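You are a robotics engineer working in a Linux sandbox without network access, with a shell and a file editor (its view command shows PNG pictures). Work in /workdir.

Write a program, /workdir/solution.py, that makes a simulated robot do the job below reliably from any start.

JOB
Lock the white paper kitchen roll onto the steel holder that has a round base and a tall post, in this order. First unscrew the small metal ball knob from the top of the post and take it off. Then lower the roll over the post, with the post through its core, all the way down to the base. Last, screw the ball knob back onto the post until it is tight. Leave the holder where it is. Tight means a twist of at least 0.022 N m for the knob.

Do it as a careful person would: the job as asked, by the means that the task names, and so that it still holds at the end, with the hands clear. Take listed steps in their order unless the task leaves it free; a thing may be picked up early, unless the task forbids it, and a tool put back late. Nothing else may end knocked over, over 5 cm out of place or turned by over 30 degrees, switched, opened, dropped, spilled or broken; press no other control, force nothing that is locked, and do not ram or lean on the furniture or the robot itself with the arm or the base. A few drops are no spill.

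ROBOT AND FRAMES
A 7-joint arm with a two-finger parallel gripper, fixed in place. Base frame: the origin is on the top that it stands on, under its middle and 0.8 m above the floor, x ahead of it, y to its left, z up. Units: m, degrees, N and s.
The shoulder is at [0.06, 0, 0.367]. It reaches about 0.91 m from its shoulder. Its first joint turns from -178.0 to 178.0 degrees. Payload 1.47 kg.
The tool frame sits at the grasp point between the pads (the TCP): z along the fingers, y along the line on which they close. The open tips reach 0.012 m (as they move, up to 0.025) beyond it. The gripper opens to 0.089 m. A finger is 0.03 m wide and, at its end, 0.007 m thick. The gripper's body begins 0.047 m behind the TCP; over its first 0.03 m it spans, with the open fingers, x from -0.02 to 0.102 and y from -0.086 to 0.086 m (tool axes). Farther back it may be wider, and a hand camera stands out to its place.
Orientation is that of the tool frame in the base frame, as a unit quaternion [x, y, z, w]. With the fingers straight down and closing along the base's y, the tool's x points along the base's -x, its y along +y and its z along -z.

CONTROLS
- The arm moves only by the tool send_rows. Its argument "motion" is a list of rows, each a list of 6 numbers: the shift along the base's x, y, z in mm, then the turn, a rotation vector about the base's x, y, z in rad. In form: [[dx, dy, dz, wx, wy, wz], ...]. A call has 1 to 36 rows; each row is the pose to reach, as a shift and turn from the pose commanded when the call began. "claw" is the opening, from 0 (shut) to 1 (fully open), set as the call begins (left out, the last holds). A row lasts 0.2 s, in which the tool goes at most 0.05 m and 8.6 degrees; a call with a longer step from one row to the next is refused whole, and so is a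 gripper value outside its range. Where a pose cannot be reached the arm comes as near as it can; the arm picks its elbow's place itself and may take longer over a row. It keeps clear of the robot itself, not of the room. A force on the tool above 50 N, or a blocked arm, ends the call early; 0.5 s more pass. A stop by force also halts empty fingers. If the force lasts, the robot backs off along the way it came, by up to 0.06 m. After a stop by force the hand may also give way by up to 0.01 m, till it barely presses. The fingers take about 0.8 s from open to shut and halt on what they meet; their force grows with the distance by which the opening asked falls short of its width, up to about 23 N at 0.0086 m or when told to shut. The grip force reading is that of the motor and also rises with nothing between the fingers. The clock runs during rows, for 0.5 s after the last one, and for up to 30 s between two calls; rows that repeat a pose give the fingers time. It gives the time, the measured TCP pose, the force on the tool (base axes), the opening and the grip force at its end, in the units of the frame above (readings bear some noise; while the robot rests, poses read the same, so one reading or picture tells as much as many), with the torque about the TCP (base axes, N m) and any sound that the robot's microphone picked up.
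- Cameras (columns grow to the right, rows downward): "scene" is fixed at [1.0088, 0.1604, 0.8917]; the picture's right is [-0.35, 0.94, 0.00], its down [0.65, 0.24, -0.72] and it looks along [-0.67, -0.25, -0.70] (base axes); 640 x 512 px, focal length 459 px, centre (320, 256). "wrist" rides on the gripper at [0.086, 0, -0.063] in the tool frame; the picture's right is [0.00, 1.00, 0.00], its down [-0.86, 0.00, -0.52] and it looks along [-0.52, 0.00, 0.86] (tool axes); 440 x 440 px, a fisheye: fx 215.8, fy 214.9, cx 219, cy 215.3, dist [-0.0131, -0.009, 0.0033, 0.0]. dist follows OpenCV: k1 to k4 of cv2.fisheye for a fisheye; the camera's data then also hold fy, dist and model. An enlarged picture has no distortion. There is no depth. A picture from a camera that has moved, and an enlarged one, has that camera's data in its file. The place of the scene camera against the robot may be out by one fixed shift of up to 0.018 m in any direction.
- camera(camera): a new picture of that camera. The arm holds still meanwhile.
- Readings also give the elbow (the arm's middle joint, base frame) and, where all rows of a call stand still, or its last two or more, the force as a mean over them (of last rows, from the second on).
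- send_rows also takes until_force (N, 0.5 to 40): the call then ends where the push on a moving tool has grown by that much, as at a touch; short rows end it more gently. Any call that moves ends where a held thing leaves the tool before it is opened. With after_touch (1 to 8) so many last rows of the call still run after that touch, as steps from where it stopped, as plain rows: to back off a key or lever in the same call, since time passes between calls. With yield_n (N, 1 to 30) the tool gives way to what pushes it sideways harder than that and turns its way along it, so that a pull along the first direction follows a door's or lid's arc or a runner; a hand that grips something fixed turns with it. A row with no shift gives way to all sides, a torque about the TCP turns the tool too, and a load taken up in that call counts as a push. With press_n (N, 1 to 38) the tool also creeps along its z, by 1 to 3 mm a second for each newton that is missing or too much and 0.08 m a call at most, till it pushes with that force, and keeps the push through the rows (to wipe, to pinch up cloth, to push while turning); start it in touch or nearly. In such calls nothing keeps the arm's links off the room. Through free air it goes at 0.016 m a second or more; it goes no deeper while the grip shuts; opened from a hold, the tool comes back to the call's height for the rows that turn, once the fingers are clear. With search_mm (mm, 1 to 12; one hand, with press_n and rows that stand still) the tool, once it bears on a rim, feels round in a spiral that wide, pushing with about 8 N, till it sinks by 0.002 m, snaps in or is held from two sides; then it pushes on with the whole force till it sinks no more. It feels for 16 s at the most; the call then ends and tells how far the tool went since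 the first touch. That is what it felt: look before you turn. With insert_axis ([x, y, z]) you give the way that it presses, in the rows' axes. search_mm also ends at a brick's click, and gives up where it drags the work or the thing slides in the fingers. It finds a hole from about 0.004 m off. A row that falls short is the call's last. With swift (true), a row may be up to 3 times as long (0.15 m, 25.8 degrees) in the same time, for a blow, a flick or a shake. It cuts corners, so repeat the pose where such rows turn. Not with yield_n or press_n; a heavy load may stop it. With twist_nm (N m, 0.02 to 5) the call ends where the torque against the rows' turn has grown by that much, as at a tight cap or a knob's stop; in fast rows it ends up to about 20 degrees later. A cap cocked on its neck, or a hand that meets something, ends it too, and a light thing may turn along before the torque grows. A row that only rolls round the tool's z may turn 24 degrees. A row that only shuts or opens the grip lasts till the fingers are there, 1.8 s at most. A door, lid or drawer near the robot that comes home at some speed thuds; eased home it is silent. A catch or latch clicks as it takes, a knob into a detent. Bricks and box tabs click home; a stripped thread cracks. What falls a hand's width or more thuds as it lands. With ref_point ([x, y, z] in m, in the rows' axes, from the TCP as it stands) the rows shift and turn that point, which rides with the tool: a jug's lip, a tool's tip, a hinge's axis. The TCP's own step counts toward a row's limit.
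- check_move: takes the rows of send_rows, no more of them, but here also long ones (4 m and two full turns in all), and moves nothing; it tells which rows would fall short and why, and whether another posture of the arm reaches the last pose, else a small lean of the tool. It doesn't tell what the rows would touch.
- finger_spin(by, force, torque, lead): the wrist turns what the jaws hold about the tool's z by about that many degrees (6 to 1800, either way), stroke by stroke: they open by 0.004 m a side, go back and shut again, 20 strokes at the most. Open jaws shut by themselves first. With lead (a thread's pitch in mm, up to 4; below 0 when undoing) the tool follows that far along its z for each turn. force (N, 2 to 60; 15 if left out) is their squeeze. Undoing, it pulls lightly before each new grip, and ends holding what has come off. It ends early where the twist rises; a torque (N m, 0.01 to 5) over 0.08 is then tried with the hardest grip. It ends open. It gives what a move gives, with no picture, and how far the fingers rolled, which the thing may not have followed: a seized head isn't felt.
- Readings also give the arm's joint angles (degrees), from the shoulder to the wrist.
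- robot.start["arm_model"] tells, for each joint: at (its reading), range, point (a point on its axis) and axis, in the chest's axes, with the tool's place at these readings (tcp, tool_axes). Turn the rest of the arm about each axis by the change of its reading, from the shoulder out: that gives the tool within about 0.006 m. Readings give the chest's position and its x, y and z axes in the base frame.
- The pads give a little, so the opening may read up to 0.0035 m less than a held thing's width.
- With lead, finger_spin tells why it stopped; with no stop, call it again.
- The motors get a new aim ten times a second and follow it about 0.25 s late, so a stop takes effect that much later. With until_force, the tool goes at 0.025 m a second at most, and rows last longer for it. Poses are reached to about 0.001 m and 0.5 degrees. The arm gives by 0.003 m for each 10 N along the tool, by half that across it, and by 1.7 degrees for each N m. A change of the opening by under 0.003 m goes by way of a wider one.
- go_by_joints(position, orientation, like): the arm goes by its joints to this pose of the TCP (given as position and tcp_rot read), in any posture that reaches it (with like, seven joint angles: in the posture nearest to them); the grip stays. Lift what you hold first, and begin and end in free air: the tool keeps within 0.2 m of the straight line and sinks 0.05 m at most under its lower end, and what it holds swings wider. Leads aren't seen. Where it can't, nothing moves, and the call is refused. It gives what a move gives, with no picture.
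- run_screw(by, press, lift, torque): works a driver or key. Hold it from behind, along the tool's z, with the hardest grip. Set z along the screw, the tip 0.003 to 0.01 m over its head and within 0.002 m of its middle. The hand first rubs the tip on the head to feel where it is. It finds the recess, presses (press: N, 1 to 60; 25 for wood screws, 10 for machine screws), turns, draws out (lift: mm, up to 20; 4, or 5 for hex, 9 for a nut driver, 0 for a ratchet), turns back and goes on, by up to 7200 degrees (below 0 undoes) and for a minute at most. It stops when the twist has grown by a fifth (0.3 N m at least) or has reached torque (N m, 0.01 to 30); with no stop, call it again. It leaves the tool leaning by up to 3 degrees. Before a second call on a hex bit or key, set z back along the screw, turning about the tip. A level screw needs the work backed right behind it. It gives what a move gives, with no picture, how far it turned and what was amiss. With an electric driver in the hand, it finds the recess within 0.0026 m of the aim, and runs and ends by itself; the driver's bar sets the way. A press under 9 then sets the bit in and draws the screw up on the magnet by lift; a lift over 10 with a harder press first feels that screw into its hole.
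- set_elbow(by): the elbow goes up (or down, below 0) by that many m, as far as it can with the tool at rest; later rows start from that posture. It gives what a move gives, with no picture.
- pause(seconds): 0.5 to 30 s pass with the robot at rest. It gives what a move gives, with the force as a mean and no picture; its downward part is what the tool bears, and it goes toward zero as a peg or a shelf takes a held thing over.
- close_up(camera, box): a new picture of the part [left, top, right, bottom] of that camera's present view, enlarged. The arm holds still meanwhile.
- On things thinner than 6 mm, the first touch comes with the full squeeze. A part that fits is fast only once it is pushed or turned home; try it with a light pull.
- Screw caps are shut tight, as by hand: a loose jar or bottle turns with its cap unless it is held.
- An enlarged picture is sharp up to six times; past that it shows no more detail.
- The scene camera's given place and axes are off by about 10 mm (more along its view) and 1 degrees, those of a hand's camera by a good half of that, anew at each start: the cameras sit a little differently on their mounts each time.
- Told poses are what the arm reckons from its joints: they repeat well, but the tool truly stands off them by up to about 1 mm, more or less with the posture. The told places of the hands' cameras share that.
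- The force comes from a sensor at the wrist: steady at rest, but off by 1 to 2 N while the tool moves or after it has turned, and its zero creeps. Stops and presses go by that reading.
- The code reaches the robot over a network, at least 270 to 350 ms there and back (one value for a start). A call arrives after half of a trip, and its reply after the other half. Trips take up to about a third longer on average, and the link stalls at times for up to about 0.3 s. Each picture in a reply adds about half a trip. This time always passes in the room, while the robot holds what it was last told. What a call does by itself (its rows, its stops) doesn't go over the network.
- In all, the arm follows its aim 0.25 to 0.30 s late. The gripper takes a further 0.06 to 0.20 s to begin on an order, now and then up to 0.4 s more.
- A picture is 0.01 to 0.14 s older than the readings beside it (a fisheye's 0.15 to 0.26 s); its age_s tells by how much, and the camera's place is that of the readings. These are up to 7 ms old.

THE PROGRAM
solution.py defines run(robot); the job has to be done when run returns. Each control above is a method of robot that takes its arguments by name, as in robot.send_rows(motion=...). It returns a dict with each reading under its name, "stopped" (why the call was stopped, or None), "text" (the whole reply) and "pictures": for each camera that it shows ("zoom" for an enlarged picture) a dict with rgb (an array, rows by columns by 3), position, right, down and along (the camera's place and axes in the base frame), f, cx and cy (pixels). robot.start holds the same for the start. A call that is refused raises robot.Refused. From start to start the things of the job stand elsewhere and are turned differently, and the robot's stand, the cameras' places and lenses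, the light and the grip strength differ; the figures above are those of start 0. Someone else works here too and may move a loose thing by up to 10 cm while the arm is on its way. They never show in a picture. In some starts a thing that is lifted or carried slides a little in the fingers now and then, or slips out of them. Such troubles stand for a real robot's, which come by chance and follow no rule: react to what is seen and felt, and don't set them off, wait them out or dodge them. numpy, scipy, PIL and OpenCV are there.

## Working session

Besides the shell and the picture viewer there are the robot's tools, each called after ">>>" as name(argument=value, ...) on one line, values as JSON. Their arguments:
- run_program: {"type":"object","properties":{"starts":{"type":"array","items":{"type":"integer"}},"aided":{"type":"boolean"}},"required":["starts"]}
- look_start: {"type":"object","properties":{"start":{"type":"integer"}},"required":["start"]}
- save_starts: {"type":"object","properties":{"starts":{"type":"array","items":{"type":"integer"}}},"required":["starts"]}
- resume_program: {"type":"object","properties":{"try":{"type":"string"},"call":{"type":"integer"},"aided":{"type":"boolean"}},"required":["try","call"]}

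Start 0 reads:
t: 0.0
position: [0.2556, -0.2694, 0.5326]
tcp_rot: [0.0, 1.0, 0.0, 0.0]
contact_force: [0.0, 0.0, 0.0]
ft_torque: [0.0, 0.0, 0.0]
opening: 0.0888
gripper_force: 0.1
joint angles: [-61.6, -24.2, 5.3, 106.2, 2.2, 97.9, 123.5]
elbow: [0.0299, 0.0661, 0.6561]
chest position: [0.0001, -0.0001, 0.3671]
chest axes: [[1.0, 0.0, 0.0], [0.0, 1.0, 0.0], [0.0, 0.0, 1.0]]
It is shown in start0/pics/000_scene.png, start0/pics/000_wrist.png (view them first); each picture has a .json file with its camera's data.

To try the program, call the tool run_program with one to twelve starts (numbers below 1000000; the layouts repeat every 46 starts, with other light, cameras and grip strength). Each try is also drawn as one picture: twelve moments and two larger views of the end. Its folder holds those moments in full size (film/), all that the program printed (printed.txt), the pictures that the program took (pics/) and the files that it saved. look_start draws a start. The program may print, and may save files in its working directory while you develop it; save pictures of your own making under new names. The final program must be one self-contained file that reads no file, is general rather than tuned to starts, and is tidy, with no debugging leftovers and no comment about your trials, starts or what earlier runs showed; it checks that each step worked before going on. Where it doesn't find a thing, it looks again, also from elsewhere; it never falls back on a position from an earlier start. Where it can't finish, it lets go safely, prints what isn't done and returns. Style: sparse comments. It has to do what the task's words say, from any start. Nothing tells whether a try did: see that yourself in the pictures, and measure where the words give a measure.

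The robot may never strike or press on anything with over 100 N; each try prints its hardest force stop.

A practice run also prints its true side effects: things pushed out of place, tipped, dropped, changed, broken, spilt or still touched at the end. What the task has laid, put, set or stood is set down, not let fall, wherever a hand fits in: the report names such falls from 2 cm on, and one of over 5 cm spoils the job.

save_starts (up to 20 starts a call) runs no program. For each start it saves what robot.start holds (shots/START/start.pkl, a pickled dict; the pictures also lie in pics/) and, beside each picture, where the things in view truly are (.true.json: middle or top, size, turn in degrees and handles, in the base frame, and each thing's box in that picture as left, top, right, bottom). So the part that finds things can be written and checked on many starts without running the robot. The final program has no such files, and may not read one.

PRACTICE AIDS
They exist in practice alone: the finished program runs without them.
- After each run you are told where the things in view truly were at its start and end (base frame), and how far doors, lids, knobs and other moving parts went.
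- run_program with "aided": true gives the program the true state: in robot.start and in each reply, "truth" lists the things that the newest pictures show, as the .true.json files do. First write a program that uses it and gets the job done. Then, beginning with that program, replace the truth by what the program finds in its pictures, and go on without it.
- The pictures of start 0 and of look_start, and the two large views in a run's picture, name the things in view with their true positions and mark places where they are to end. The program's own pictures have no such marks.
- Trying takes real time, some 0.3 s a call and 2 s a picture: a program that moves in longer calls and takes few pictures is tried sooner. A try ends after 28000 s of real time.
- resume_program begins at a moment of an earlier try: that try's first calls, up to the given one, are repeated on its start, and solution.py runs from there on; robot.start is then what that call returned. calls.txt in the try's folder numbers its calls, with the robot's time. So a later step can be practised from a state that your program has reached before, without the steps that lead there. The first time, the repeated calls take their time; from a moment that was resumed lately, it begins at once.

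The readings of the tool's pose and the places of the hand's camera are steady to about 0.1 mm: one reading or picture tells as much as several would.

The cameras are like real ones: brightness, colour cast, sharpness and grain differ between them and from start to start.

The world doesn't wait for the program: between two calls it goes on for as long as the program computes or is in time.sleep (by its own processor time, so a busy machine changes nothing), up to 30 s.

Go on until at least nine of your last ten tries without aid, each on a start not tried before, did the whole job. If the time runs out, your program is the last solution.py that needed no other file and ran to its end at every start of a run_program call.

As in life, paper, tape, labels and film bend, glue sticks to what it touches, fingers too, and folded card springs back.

```bash
cd /workdir; ls -laR . | head -50; cat start0/pics/*.json; nproc; python3 -c "import cv2, scipy, numpy; print(cv2.__version__, scipy.__version__, numpy.__version__)"
```

```text
.:
total 16
drwxr-xr-x  4 agent agent 4096 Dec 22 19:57 .
drwxr-xr-x 22 root  root  4096 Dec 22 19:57 ..
drwxr-xr-x  2 agent agent 4096 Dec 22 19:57 pics
drwxr-xr-x  3 agent agent 4096 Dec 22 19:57 start0

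./pics:
total 8
drwxr-xr-x 2 agent agent 4096 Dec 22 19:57 .
drwxr-xr-x 4 agent agent 4096 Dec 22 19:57 ..

./start0:
total 12
drwxr-xr-x 3 agent agent 4096 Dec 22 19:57 .
drwxr-xr-x 4 agent agent 4096 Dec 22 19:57 ..
drwxr-xr-x 2 agent agent 4096 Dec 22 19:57 pics

./start0/pics:
total 788
drwxr-xr-x 2 agent agent   4096 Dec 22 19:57 .
drwxr-xr-x 3 agent agent   4096 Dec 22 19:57 ..
-rw-r--r-- 1 agent agent    198 Jan  1  1970 000_scene.json
-rw-r--r-- 1 agent agent 510870 Jan  1  1970 000_scene.png
-rw-r--r-- 1 agent agent    271 Jan  1  1970 000_wrist.json
-rw-r--r-- 1 agent agent 275190 Jan  1  1970 000_wrist.png
{"position": [1.0088, 0.1604, 0.8917], "right": [-0.3515, 0.9362, 0.0], "down": [0.6509, 0.2444, -0.7188], "along": [-0.6729, -0.2526, -0.6953], "f": 458.8, "cx": 320.0, "cy": 256.0, "age_s": 0.113}{"position": [0.1691, -0.2697, 0.5967], "right": [0.0011, 1.0, -0.0009], "down": [0.8552, -0.0005, 0.5182], "along": [0.5182, -0.0013, -0.8552], "f": 215.8, "cx": 219.0, "cy": 215.3, "fy": 214.9, "dist": [-0.0131, -0.009, 0.0033, 0.0], "model": "fisheye", "age_s": 0.231}2
4.12.0 1.16.1 2.3.5
```

View /workdir/start0/pics/000_scene.png

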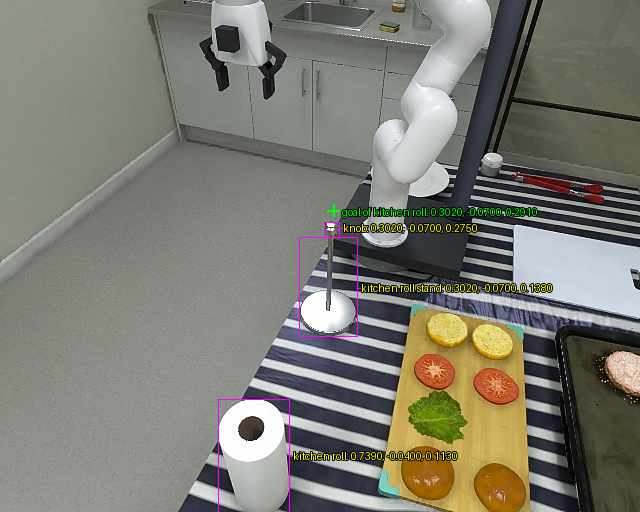

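View /workdir/start0/pics/000_wrist.png

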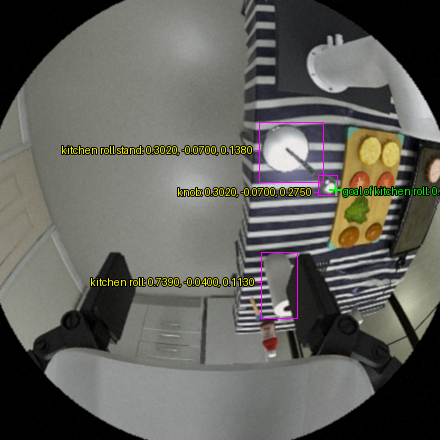

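>>> save_starts(starts=[0,1,2,3,4,5,6,7,8,9,10,11,12,13,14,15,16,17,18,19])

```text
shots/0: start.pkl, pics/000_scene.true.json, pics/000_wrist.true.json
shots/1: start.pkl, pics/000_scene.true.json, pics/000_wrist.true.json
shots/2: start.pkl, pics/000_scene.true.json, pics/000_wrist.true.json
shots/3: start.pkl, pics/000_scene.true.json, pics/000_wrist.true.json
shots/4: start.pkl, pics/000_scene.true.json, pics/000_wrist.true.json
shots/5: start.pkl, pics/000_scene.true.json, pics/000_wrist.true.json
shots/6: start.pkl, pics/000_scene.true.json, pics/000_wrist.true.json
shots/7: start.pkl, pics/000_scene.true.json, pics/000_wrist.true.json
shots/8: start.pkl, pics/000_scene.true.json, pics/000_wrist.true.json
shots/9: start.pkl, pics/000_scene.true.json, pics/000_wrist.true.json
shots/10: start.pkl, pics/000_scene.true.json, pics/000_wrist.true.json
shots/11: start.pkl, pics/000_scene.true.json, pics/000_wrist.true.json
shots/12: start.pkl, pics/000_scene.true.json, pics/000_wrist.true.json
shots/13: start.pkl, pics/000_scene.true.json, pics/000_wrist.true.json
shots/14: start.pkl, pics/000_scene.true.json, pics/000_wrist.true.json
shots/15: start.pkl, pics/000_scene.true.json, pics/000_wrist.true.json
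shots/16: start.pkl, pics/000_scene.true.json, pics/000_wrist.true.json
shots/17: start.pkl, pics/000_scene.true.json, pics/000_wrist.true.json
shots/18: start.pkl, pics/000_scene.true.json, pics/000_wrist.true.json
shots/19: start.pkl, pics/000_scene.true.json, pics/000_wrist.true.json
```

```bash
cd /workdir; ls shots/0/pics; cat shots/0/pics/*.true.json; echo; python3 -c "
import pickle
s=pickle.load(open('shots/0/start.pkl','rb'))
for k,v in s.items():
    if k=='pictures':
        for c,p in v.items(): print(c,{a:(b if a!='rgb' else b.shape) for a,b in p.items()})
    else: print(k,':',v)
"
```

```text
000_scene.json
000_scene.png
000_scene.true.json
000_wrist.json
000_wrist.png
000_wrist.true.json
{"time_s": 0.0, "things": [{"name": "kitchen roll stand", "centre": [0.302, -0.07, 0.138], "size": [0.148, 0.148, 0.275], "yaw": -73.0, "tilt": 0, "foot_top_z": [0.0, 0.275], "box": [299, 237, 357, 336]}, {"name": "kitchen roll", "centre": [0.739, -0.04, 0.113], "size": [0.099, 0.099, 0.225], "yaw": 85.0, "tilt": 0, "foot_top_z": [0.0, 0.225], "box": [218, 399, 289, 512]}, {"name": "knob", "centre": [0.302, -0.07, 0.275], "size": [0.031, 0.033, 0.025], "yaw": -73.0, "tilt": 0, "foot_top_z": [0.263, 0.288], "box": [324, 222, 339, 237]}]}{"time_s": 0.0, "things": [{"name": "kitchen roll stand", "centre": [0.302, -0.07, 0.138], "size": [0.148, 0.148, 0.275], "yaw": -73.0, "tilt": 0, "foot_top_z": [0.0, 0.275], "box": [259, 122, 323, 182]}, {"name": "kitchen roll", "centre": [0.739, -0.04, 0.113], "size": [0.099, 0.099, 0.225], "yaw": 85.0, "tilt": 0, "foot_top_z": [0.0, 0.225], "box": [261, 252, 297, 318]}, {"name": "knob", "centre": [0.302, -0.07, 0.275], "size": [0.031, 0.033, 0.025], "yaw": -73.0, "tilt": 0, "foot_top_z": [0.263, 0.288], "box": [318, 175, 337, 195]}]}
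stopped : None
text : t: 0.0
position: [0.2556, -0.2694, 0.5326]
tcp_rot: [0.0, 1.0, 0.0, 0.0]
contact_force: [0.0, 0.0, 0.0]
ft_torque: [0.0, 0.0, 0.0]
opening: 0.0888
gripper_force: 0.1
joint angles: [-61.6, -24.2, 5.3, 106.2, 2.2, 97.9, 123.5]
elbow: [0.0299, 0.0661, 0.6561]
chest position: [0.0001, -0.0001, 0.3671]
chest axes: [[1.0, 0.0, 0.0], [0.0, 1.0, 0.0], [0.0, 0.0, 1.0]]
t : 0.0
position : [0.2556, -0.2694, 0.5326]
tcp_rot : [0.0, 1.0, 0.0, 0.0]
contact_force : [0.0, 0.0, 0.0]
ft_torque : [0.0, 0.0, 0.0]
opening : 0.0888
gripper_force : 0.1
joint angles : [-61.6, -24.2, 5.3, 106.2, 2.2, 97.9, 123.5]
elbow : [0.0299, 0.0661, 0.6561]
chest position : [0.0001, -0.0001, 0.3671]
chest axes : [[1.0, 0.0, 0.0], [0.0, 1.0, 0.0], [0.0, 0.0, 1.0]]
scene {'position': array([1.0088, 0.1604, 0.8917]), 'right': array([-0.3515,  0.9362,  0.    ]), 'down': array([ 0.6509,  0.2444, -0.7188]), 'along': array([-0.6729, -0.2526, -0.6953]), 'f': 458.8, 'cx': 320.0, 'cy': 256.0, 'age_s': 0.113, 'rgb': (512, 640, 3)}
wrist {'position': array([ 0.1691, -0.2697,  0.5967]), 'right': array([ 1.1e-03,  1.0e+00, -9.0e-04]), 'down': array([ 8.552e-01, -5.000e-04,  5.182e-01]), 'along': array([ 0.5182, -0.0013, -0.8552]), 'f': 215.8, 'cx': 219.0, 'cy': 215.3, 'fy': 214.9, 'dist': array([-0.0131, -0.009 ,  0.0033,  0.    ]), 'model': 'fisheye', 'age_s': 0.231, 'rgb': (440, 440, 3)}
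arm_model : {'at': [-61.59, -24.25, 5.27, 106.23, 2.18, 97.92, 123.51], 'range': [[-175.0, 175.0], [-116.0, 118.0], [-175.0, 175.0], [-3.0, 181.0], [-175.0, 175.0], [-95.0, 178.0], [-175.0, 175.0]], 'point': [[0.06, 0.0, 0.0], [0.06, 0.0, 0.0], [0.0027, 0.1058, 0.2672], [0.0297, 0.0662, 0.2887], [0.2136, -0.2061, 0.4126], [0.2136, -0.2061, 0.4126], [0.2555, -0.2694, 0.3156]], 'axis': [[0.0, 0.0, 1.0], [0.8796, 0.4758, 0.0], [-0.1954, 0.3612, 0.9118], [0.836, 0.5474, -0.0377], [0.5469, -0.8258, 0.1378], [0.8337, 0.5522, 0.0], [0.0, 0.0, -1.0]], 'slides': [False, False, False, False, False, False, False], 'tcp': [0.2555, -0.2694, 0.1658], 'tool_axes': [[-1.0, -0.0001, 0.0], [-0.0001, 1.0, 0.0], [0.0, 0.0, -1.0]]}
```

>>> save_starts(starts=[20,21,22,23,24,25,26,27,28,29,30,31,32,33,34,35])

```text
start 20: the simulator could not run this start; take another
shots/21: start.pkl, pics/000_scene.true.json, pics/000_wrist.true.json
shots/22: start.pkl, pics/000_scene.true.json, pics/000_wrist.true.json
shots/23: start.pkl, pics/000_scene.true.json, pics/000_wrist.true.json
shots/24: start.pkl, pics/000_scene.true.json, pics/000_wrist.true.json
shots/25: start.pkl, pics/000_scene.true.json, pics/000_wrist.true.json
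shots/26: start.pkl, pics/000_scene.true.json, pics/000_wrist.true.json
shots/27: start.pkl, pics/000_scene.true.json, pics/000_wrist.true.json
shots/28: start.pkl, pics/000_scene.true.json, pics/000_wrist.true.json
shots/29: start.pkl, pics/000_scene.true.json, pics/000_wrist.true.json
shots/30: start.pkl, pics/000_scene.true.json, pics/000_wrist.true.json
shots/31: start.pkl, pics/000_scene.true.json, pics/000_wrist.true.json
shots/32: start.pkl, pics/000_scene.true.json, pics/000_wrist.true.json
shots/33: start.pkl, pics/000_scene.true.json, pics/000_wrist.true.json
shots/34: start.pkl, pics/000_scene.true.json, pics/000_wrist.true.json
shots/35: start.pkl, pics/000_scene.true.json, pics/000_wrist.true.json
```

```bash
cd /workdir; cat > tab.py <<'E'
import pickle,json,glob,numpy as np
from PIL import Image
ids=sorted(int(p.split('/')[1]) for p in glob.glob('shots/*'))
import os
ids=[i for i in ids if os.path.exists(f'shots/{i}/start.pkl')]
for i in ids:
    s=pickle.load(open(f'shots/{i}/start.pkl','rb'))
    th={}
    for c in ('wrist','scene'):
        for t in json.load(open(f'shots/{i}/pics/000_{c}.true.json'))['things']: th[t['name']]=t
    sc=s['pictures']['scene']
    print(i,'tcp',s['position'],s['tcp_rot'],'cam',sc['position'],sc['f'])
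    for n,t in th.items(): print('     ',n,t['centre'],t['size'],t['foot_top_z'],t['yaw'], t['tilt'])
for k in range(0,len(ids),9):
    im=Image.new('RGB',(640*3,512*3))
    for j,i in enumerate(ids[k:k+9]):
        s=pickle.load(open(f'shots/{i}/start.pkl','rb'))
        im.paste(Image.fromarray(s['pictures']['scene']['rgb']),(640*(j%3),512*(j//3)))
    im.save(f'pics/m{k//9}.png')
E
python3 tab.py
```

```text
0 tcp [0.2556, -0.2694, 0.5326] [0.0, 1.0, 0.0, 0.0] cam [1.0088 0.1604 0.8917] 458.8
      kitchen roll stand [0.302, -0.07, 0.138] [0.148, 0.148, 0.275] [0.0, 0.275] -73.0 0
      kitchen roll [0.739, -0.04, 0.113] [0.099, 0.099, 0.225] [0.0, 0.225] 85.0 0
      knob [0.302, -0.07, 0.275] [0.031, 0.033, 0.025] [0.263, 0.288] -73.0 0
1 tcp [0.3484, -0.3045, 0.5596] [0.001, 1.0, 0.0, 0.0] cam [0.8447 0.3211 0.8562] 462.7
      kitchen roll stand [0.416, -0.01, 0.138] [0.148, 0.148, 0.275] [0.0, 0.275] 139.0 0
      kitchen roll [0.643, 0.051, 0.113] [0.099, 0.099, 0.225] [0.0, 0.225] 43.0 0
      knob [0.416, -0.01, 0.275] [0.031, 0.033, 0.025] [0.263, 0.288] 139.0 0
2 tcp [0.3128, -0.069, 0.5082] [0.0, 1.0, 0.0, -0.001] cam [0.6905 0.3799 0.9541] 666.5
      kitchen roll stand [0.294, -0.013, 0.138] [0.148, 0.148, 0.275] [0.0, 0.275] -112.0 0
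      kitchen roll [0.641, -0.096, 0.113] [0.099, 0.099, 0.225] [0.0, 0.225] -179.0 0
      knob [0.294, -0.013, 0.275] [0.031, 0.033, 0.025] [0.263, 0.288] -112.0 0
3 tcp [0.3855, 0.2563, 0.5799] [0.0, 1.0, 0.0, 0.0] cam [ 0.8981 -0.2715  0.9684] 611.1
      kitchen roll stand [0.461, 0.041, 0.138] [0.148, 0.148, 0.275] [0.0, 0.275] 31.0 0
      kitchen roll [0.792, 0.086, 0.113] [0.099, 0.099, 0.225] [0.0, 0.225] 127.0 0
      knob [0.461, 0.041, 0.275] [0.031, 0.033, 0.025] [0.263, 0.288] 31.0 0
4 tcp [0.3108, -0.0769, 0.5474] [0.0, 1.0, 0.0, 0.0] cam [ 0.5887 -0.9187  0.8945] 703.4
      kitchen roll stand [0.231, -0.045, 0.138] [0.148, 0.148, 0.275] [0.0, 0.275] -121.0 0
      kitchen roll [0.426, 0.015, 0.113] [0.099, 0.099, 0.225] [0.0, 0.225] -141.0 0
      knob [0.231, -0.045, 0.275] [0.031, 0.033, 0.025] [0.263, 0.288] -121.0 0
5 tcp [0.393, -0.1758, 0.5823] [0.0, 1.0, 0.0, 0.0] cam [1.1046 0.4221 0.7685] 499.3
      kitchen roll stand [0.326, -0.042, 0.138] [0.148, 0.148, 0.275] [0.0, 0.275] 9.0 0
      kitchen roll [0.83, 0.033, 0.113] [0.099, 0.099, 0.225] [0.0, 0.225] 31.0 0
      knob [0.326, -0.042, 0.275] [0.031, 0.033, 0.025] [0.263, 0.288] 9.0 0
6 tcp [0.0633, -0.424, 0.5318] [0.0, 1.0, -0.001, 0.0] cam [-0.7389 -0.2975  1.1015] 703.4
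      kitchen roll stand [0.149, -0.18, 0.138] [0.148, 0.148, 0.275] [0.0, 0.275] 63.0 0
      kitchen roll [0.47, -0.444, 0.113] [0.099, 0.099, 0.225] [0.0, 0.225] -126.0 0
      knob [0.149, -0.18, 0.275] [0.031, 0.033, 0.025] [0.263, 0.288] 63.0 0
7 tcp [0.3725, -0.2488, 0.5912] [0.001, 1.0, 0.0, 0.0] cam [ 0.0901 -0.6569  0.9059] 703.4
      kitchen roll stand [0.251, 0.032, 0.138] [0.148, 0.148, 0.275] [0.0, 0.275] 71.0 0
      kitchen roll [0.742, 0.027, 0.113] [0.099, 0.099, 0.225] [0.0, 0.225] 134.0 0
      knob [0.251, 0.032, 0.275] [0.031, 0.033, 0.025] [0.263, 0.288] 71.0 0
8 tcp [0.4452, -0.1688, 0.4944] [0.001, 1.0, 0.0, 0.0] cam [0.758  0.4362 0.8778] 641.7
      kitchen roll stand [0.445, 0.049, 0.138] [0.148, 0.148, 0.275] [0.0, 0.275] 171.0 0
      kitchen roll [0.661, -0.024, 0.113] [0.099, 0.099, 0.225] [0.0, 0.225] 60.0 0
      knob [0.445, 0.049, 0.275] [0.031, 0.033, 0.025] [0.263, 0.288] 171.0 0
9 tcp [0.3758, -0.0773, 0.5151] [0.0, 1.0, -0.001, 0.0] cam [ 0.5963 -0.6576  0.7608] 654.4
      kitchen roll stand [0.445, 0.016, 0.138] [0.148, 0.148, 0.275] [0.0, 0.275] -73.0 0
      kitchen roll [0.778, 0.067, 0.113] [0.099, 0.099, 0.225] [0.0, 0.225] -142.0 0
      knob [0.445, 0.016, 0.275] [0.031, 0.033, 0.025] [0.263, 0.288] -73.0 0
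10 tcp [0.4056, 0.25, 0.4983] [0.0, 1.0, 0.0, 0.0] cam [0.9268 0.0461 0.9195] 485.5
      kitchen roll stand [0.363, 0.056, 0.138] [0.148, 0.148, 0.275] [0.0, 0.275] 79.0 0
      kitchen roll [0.628, -0.031, 0.113] [0.099, 0.099, 0.225] [0.0, 0.225] -122.0 0
      knob [0.363, 0.056, 0.275] [0.031, 0.033, 0.025] [0.263, 0.288] 79.0 0
11 tcp [0.3869, -0.0628, 0.5682] [0.0, 1.0, -0.001, 0.0] cam [ 0.8888 -0.7033  1.2664] 703.4
      kitchen roll stand [0.366, 0.008, 0.138] [0.148, 0.148, 0.275] [0.0, 0.275] -15.0 0
      kitchen roll [0.869, 0.049, 0.113] [0.099, 0.099, 0.225] [0.0, 0.225] -66.0 0
      knob [0.366, 0.008, 0.275] [0.031, 0.033, 0.025] [0.263, 0.288] -15.0 0
12 tcp [0.3904, -0.2076, 0.5922] [0.0, 1.0, 0.0, 0.0] cam [ 0.1384 -0.6258  0.7599] 694.6
      kitchen roll stand [0.397, -0.043, 0.138] [0.148, 0.148, 0.275] [0.0, 0.275] 151.0 0
      kitchen roll [0.572, 0.022, 0.113] [0.099, 0.099, 0.225] [0.0, 0.225] -85.0 0
      knob [0.397, -0.043, 0.275] [0.031, 0.033, 0.025] [0.263, 0.288] 151.0 0
13 tcp [0.4007, 0.2314, 0.5007] [0.0, 1.0, 0.0, 0.0] cam [0.8946 0.407  1.0013] 589.7
      kitchen roll stand [0.3, -0.022, 0.138] [0.148, 0.148, 0.275] [0.0, 0.275] 1.0 0
      kitchen roll [0.776, -0.044, 0.113] [0.099, 0.099, 0.225] [0.0, 0.225] 26.0 0
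      knob [0.3, -0.022, 0.275] [0.031, 0.033, 0.025] [0.263, 0.288] 1.0 0
14 tcp [0.3615, -0.2843, 0.5046] [0.0, 1.0, 0.002, 0.002] cam [-0.4092 -0.0225  1.0638] 464.7
      kitchen roll stand [0.001, -0.29, 0.138] [0.148, 0.148, 0.275] [0.0, 0.275] 114.0 0
      kitchen roll [0.083, 0.348, 0.113] [0.099, 0.099, 0.225] [0.0, 0.225] 66.0 0
      knob [0.001, -0.29, 0.275] [0.031, 0.033, 0.025] [0.263, 0.288] 114.0 0
15 tcp [0.4229, 0.1134, 0.5343] [-0.001, 1.0, -0.002, 0.0] cam [-0.2104  0.8674  0.9705] 703.4
      kitchen roll stand [0.227, -0.012, 0.138] [0.148, 0.148, 0.275] [0.0, 0.275] -123.0 0
      kitchen roll [0.729, 0.01, 0.113] [0.099, 0.099, 0.225] [0.0, 0.225] 81.0 0
      knob [0.227, -0.012, 0.275] [0.031, 0.033, 0.025] [0.263, 0.288] -123.0 0
16 tcp [0.4736, -0.1845, 0.5415] [-0.001, 1.0, 0.0, 0.0] cam [-0.524  -0.4233  0.8069] 505.3
      kitchen roll stand [0.096, -0.301, 0.138] [0.148, 0.148, 0.275] [0.0, 0.275] 11.0 0
      kitchen roll [0.003, 0.372, 0.113] [0.099, 0.099, 0.225] [0.0, 0.225] -89.0 0
17 tcp [0.3031, -0.2864, 0.4972] [0.0, 1.0, -0.001, 0.0] cam [ 1.1781 -0.2518  0.8843] 545.3
      kitchen roll stand [0.286, -0.005, 0.138] [0.148, 0.148, 0.275] [0.0, 0.275] 79.0 0
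      kitchen roll [0.834, 0.093, 0.113] [0.099, 0.099, 0.225] [0.0, 0.225] -139.0 0
      knob [0.286, -0.005, 0.275] [0.031, 0.033, 0.025] [0.263, 0.288] 79.0 0
18 tcp [0.2647, -0.2545, 0.5578] [0.0, 1.0, 0.001, 0.0] cam [-0.0365 -0.931   0.96  ] 471.0
      kitchen roll stand [0.014, -0.231, 0.138] [0.148, 0.148, 0.275] [0.0, 0.275] 110.0 0
      kitchen roll [0.084, -0.668, 0.113] [0.099, 0.099, 0.225] [0.0, 0.225] -100.0 0
      knob [0.014, -0.231, 0.275] [0.031, 0.033, 0.025] [0.263, 0.288] 110.0 0
19 tcp [0.3704, -0.1003, 0.5454] [0.0, 1.0, 0.0, 0.001] cam [0.6465 0.4908 0.8623] 703.4
      kitchen roll stand [0.341, 0.058, 0.138] [0.148, 0.148, 0.275] [0.0, 0.275] 73.0 0
      kitchen roll [0.553, -0.031, 0.113] [0.099, 0.099, 0.225] [0.0, 0.225] -63.0 0
      knob [0.341, 0.058, 0.275] [0.031, 0.033, 0.025] [0.263, 0.288] 73.0 0
21 tcp [0.2098, -0.4166, 0.5374] [0.0, 1.0, 0.0, 0.0] cam [ 0.7522 -0.4224  0.7763] 645.5
      kitchen roll stand [0.063, -0.257, 0.138] [0.148, 0.148, 0.275] [0.0, 0.275] 70.0 0
      kitchen roll [0.09, 0.313, 0.113] [0.099, 0.099, 0.225] [0.0, 0.225] 68.0 0
      knob [0.063, -0.257, 0.275] [0.031, 0.033, 0.025] [0.263, 0.288] 70.0 0
22 tcp [0.4885, 0.1896, 0.5304] [0.001, 1.0, 0.0, 0.0] cam [ 0.745  -0.4386  0.8514] 669.3
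      kitchen roll stand [0.388, 0.06, 0.138] [0.148, 0.148, 0.275] [0.0, 0.275] 175.0 0
      kitchen roll [0.685, 0.044, 0.113] [0.099, 0.099, 0.225] [0.0, 0.225] 167.0 0
      knob [0.388, 0.06, 0.275] [0.031, 0.033, 0.025] [0.263, 0.288] 175.0 0
23 tcp [0.3015, 0.1083, 0.5108] [0.0, 1.0, 0.0, 0.0] cam [ 0.5186 -0.5012  0.9374] 672.6
      kitchen roll stand [0.488, -0.044, 0.138] [0.148, 0.148, 0.275] [0.0, 0.275] 104.0 0
      kitchen roll [0.773, 0.1, 0.113] [0.099, 0.099, 0.225] [0.0, 0.225] -118.0 0
      knob [0.488, -0.044, 0.275] [0.031, 0.033, 0.025] [0.263, 0.288] 103.0 0
24 tcp [0.3596, 0.1086, 0.4877] [0.0, 1.0, 0.0, 0.0] cam [0.2353 0.4921 0.9113] 703.4
      kitchen roll stand [0.336, 0.024, 0.138] [0.148, 0.148, 0.275] [0.0, 0.275] -176.0 0
      kitchen roll [0.555, -0.034, 0.113] [0.099, 0.099, 0.225] [0.0, 0.225] 142.0 0
      knob [0.336, 0.024, 0.275] [0.031, 0.033, 0.025] [0.263, 0.288] -176.0 0
25 tcp [-0.0531, -0.4201, 0.4947] [0.0, 1.0, 0.0, 0.0] cam [-0.612  -0.8201  1.013 ] 703.4
      kitchen roll stand [0.051, -0.209, 0.138] [0.148, 0.148, 0.275] [0.0, 0.275] -97.0 0
      kitchen roll [0.018, -0.425, 0.113] [0.099, 0.099, 0.225] [0.0, 0.225] -156.0 0
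      knob [0.051, -0.209, 0.275] [0.031, 0.033, 0.025] [0.263, 0.288] -97.0 0
26 tcp [-0.3101, 0.3435, 0.4657] [0.0, 1.0, 0.0, 0.0] cam [0.5645 0.5913 0.7307] 619.3
      kitchen roll stand [0.009, 0.622, 0.138] [0.148, 0.148, 0.275] [0.0, 0.275] -110.0 0
      kitchen roll [0.059, 0.284, 0.113] [0.099, 0.099, 0.225] [0.0, 0.225] -161.0 0
27 tcp [0.3421, -0.3322, 0.5178] [0.0, 1.0, 0.0, 0.0] cam [0.8531 0.3441 0.8306] 540.9
      kitchen roll stand [0.43, -0.05, 0.138] [0.148, 0.148, 0.275] [0.0, 0.275] -178.0 0
      kitchen roll [0.688, -0.052, 0.113] [0.099, 0.099, 0.225] [0.0, 0.225] 26.0 0
      knob [0.43, -0.05, 0.275] [0.031, 0.033, 0.025] [0.263, 0.288] -179.0 0
28 tcp [0.4279, -0.1766, 0.5483] [-0.001, 1.0, 0.0, 0.0] cam [0.6586 0.4283 1.0349] 616.7
      kitchen roll stand [0.382, -0.039, 0.138] [0.148, 0.148, 0.275] [0.0, 0.275] 67.0 0
      kitchen roll [0.825, 0.018, 0.113] [0.099, 0.099, 0.225] [0.0, 0.225] 54.0 0
      knob [0.382, -0.039, 0.275] [0.031, 0.033, 0.025] [0.263, 0.288] 67.0 0
29 tcp [0.4203, 0.0083, 0.5251] [0.0, 1.0, 0.001, 0.001] cam [0.5409 0.539  1.0264] 515.8
      kitchen roll stand [0.286, -0.03, 0.138] [0.148, 0.148, 0.275] [0.0, 0.275] -73.0 0
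      kitchen roll [0.846, -0.092, 0.113] [0.099, 0.099, 0.225] [0.0, 0.225] 48.0 0
      knob [0.286, -0.03, 0.275] [0.031, 0.033, 0.025] [0.263, 0.288] -73.0 0
30 tcp [0.2641, 0.2415, 0.5086] [0.0, 1.0, 0.0, 0.0] cam [0.8124 0.6436 1.2739] 703.4
      kitchen roll stand [0.425, -0.017, 0.138] [0.148, 0.148, 0.275] [0.0, 0.275] 69.0 0
      kitchen roll [0.739, -0.036, 0.113] [0.099, 0.099, 0.225] [0.0, 0.225] -89.0 0
      knob [0.425, -0.017, 0.275] [0.031, 0.033, 0.025] [0.263, 0.288] 69.0 0
31 tcp [0.3107, 0.2106, 0.4908] [0.0, 1.0, 0.0, 0.0] cam [0.1544 0.5671 0.7465] 695.1
      kitchen roll stand [0.537, 0.032, 0.138] [0.148, 0.148, 0.275] [0.0, 0.275] -109.0 0
      kitchen roll [0.847, -0.055, 0.113] [0.099, 0.099, 0.225] [0.0, 0.225] 151.0 0
      knob [0.537, 0.032, 0.275] [0.031, 0.033, 0.025] [0.263, 0.288] -109.0 0
32 tcp [0.3905, -0.0313, 0.5514] [-0.001, 1.0, 0.0, 0.001] cam [0.563  0.4774 0.9716] 640.6
      kitchen roll stand [0.467, -0.007, 0.138] [0.148, 0.148, 0.275] [0.0, 0.275] 20.0 0
      kitchen roll [0.777, -0.017, 0.113] [0.099, 0.099, 0.225] [0.0, 0.225] -149.0 0
      knob [0.467, -0.007, 0.275] [0.031, 0.033, 0.025] [0.263, 0.288] 19.0 0
33 tcp [0.3167, 0.0504, 0.5527] [0.0, 1.0, 0.001, 0.001] cam [ 0.8596 -0.5327  0.7782] 636.0
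      kitchen roll stand [0.446, 0.068, 0.138] [0.148, 0.148, 0.275] [0.0, 0.275] 82.0 0
      kitchen roll [0.765, 0.006, 0.113] [0.099, 0.099, 0.225] [0.0, 0.225] 36.0 0
      knob [0.446, 0.068, 0.275] [0.031, 0.033, 0.025] [0.263, 0.288] 82.0 0
34 tcp [0.2892, 0.3611, 0.5713] [0.001, 1.0, 0.0, 0.001] cam [ 0.7914 -0.0128  0.9781] 516.1
      kitchen roll stand [-0.011, 0.424, 0.138] [0.148, 0.148, 0.275] [0.0, 0.275] -42.0 0
      kitchen roll [0.083, -0.215, 0.113] [0.099, 0.099, 0.225] [0.0, 0.225] 109.0 0
      knob [-0.011, 0.424, 0.275] [0.031, 0.033, 0.025] [0.263, 0.288] -42.0 0
35 tcp [0.3975, 0.1925, 0.5581] [-0.001, 1.0, 0.0, 0.0] cam [0.9501 0.0819 0.7281] 638.7
      kitchen roll stand [0.451, 0.405, 0.138] [0.148, 0.148, 0.275] [0.0, 0.275] -52.0 0
      kitchen roll [0.259, 0.16, 0.113] [0.099, 0.099, 0.225] [0.0, 0.225] 175.0 0
      knob [0.451, 0.405, 0.275] [0.031, 0.033, 0.025] [0.263, 0.288] -52.0 0
```

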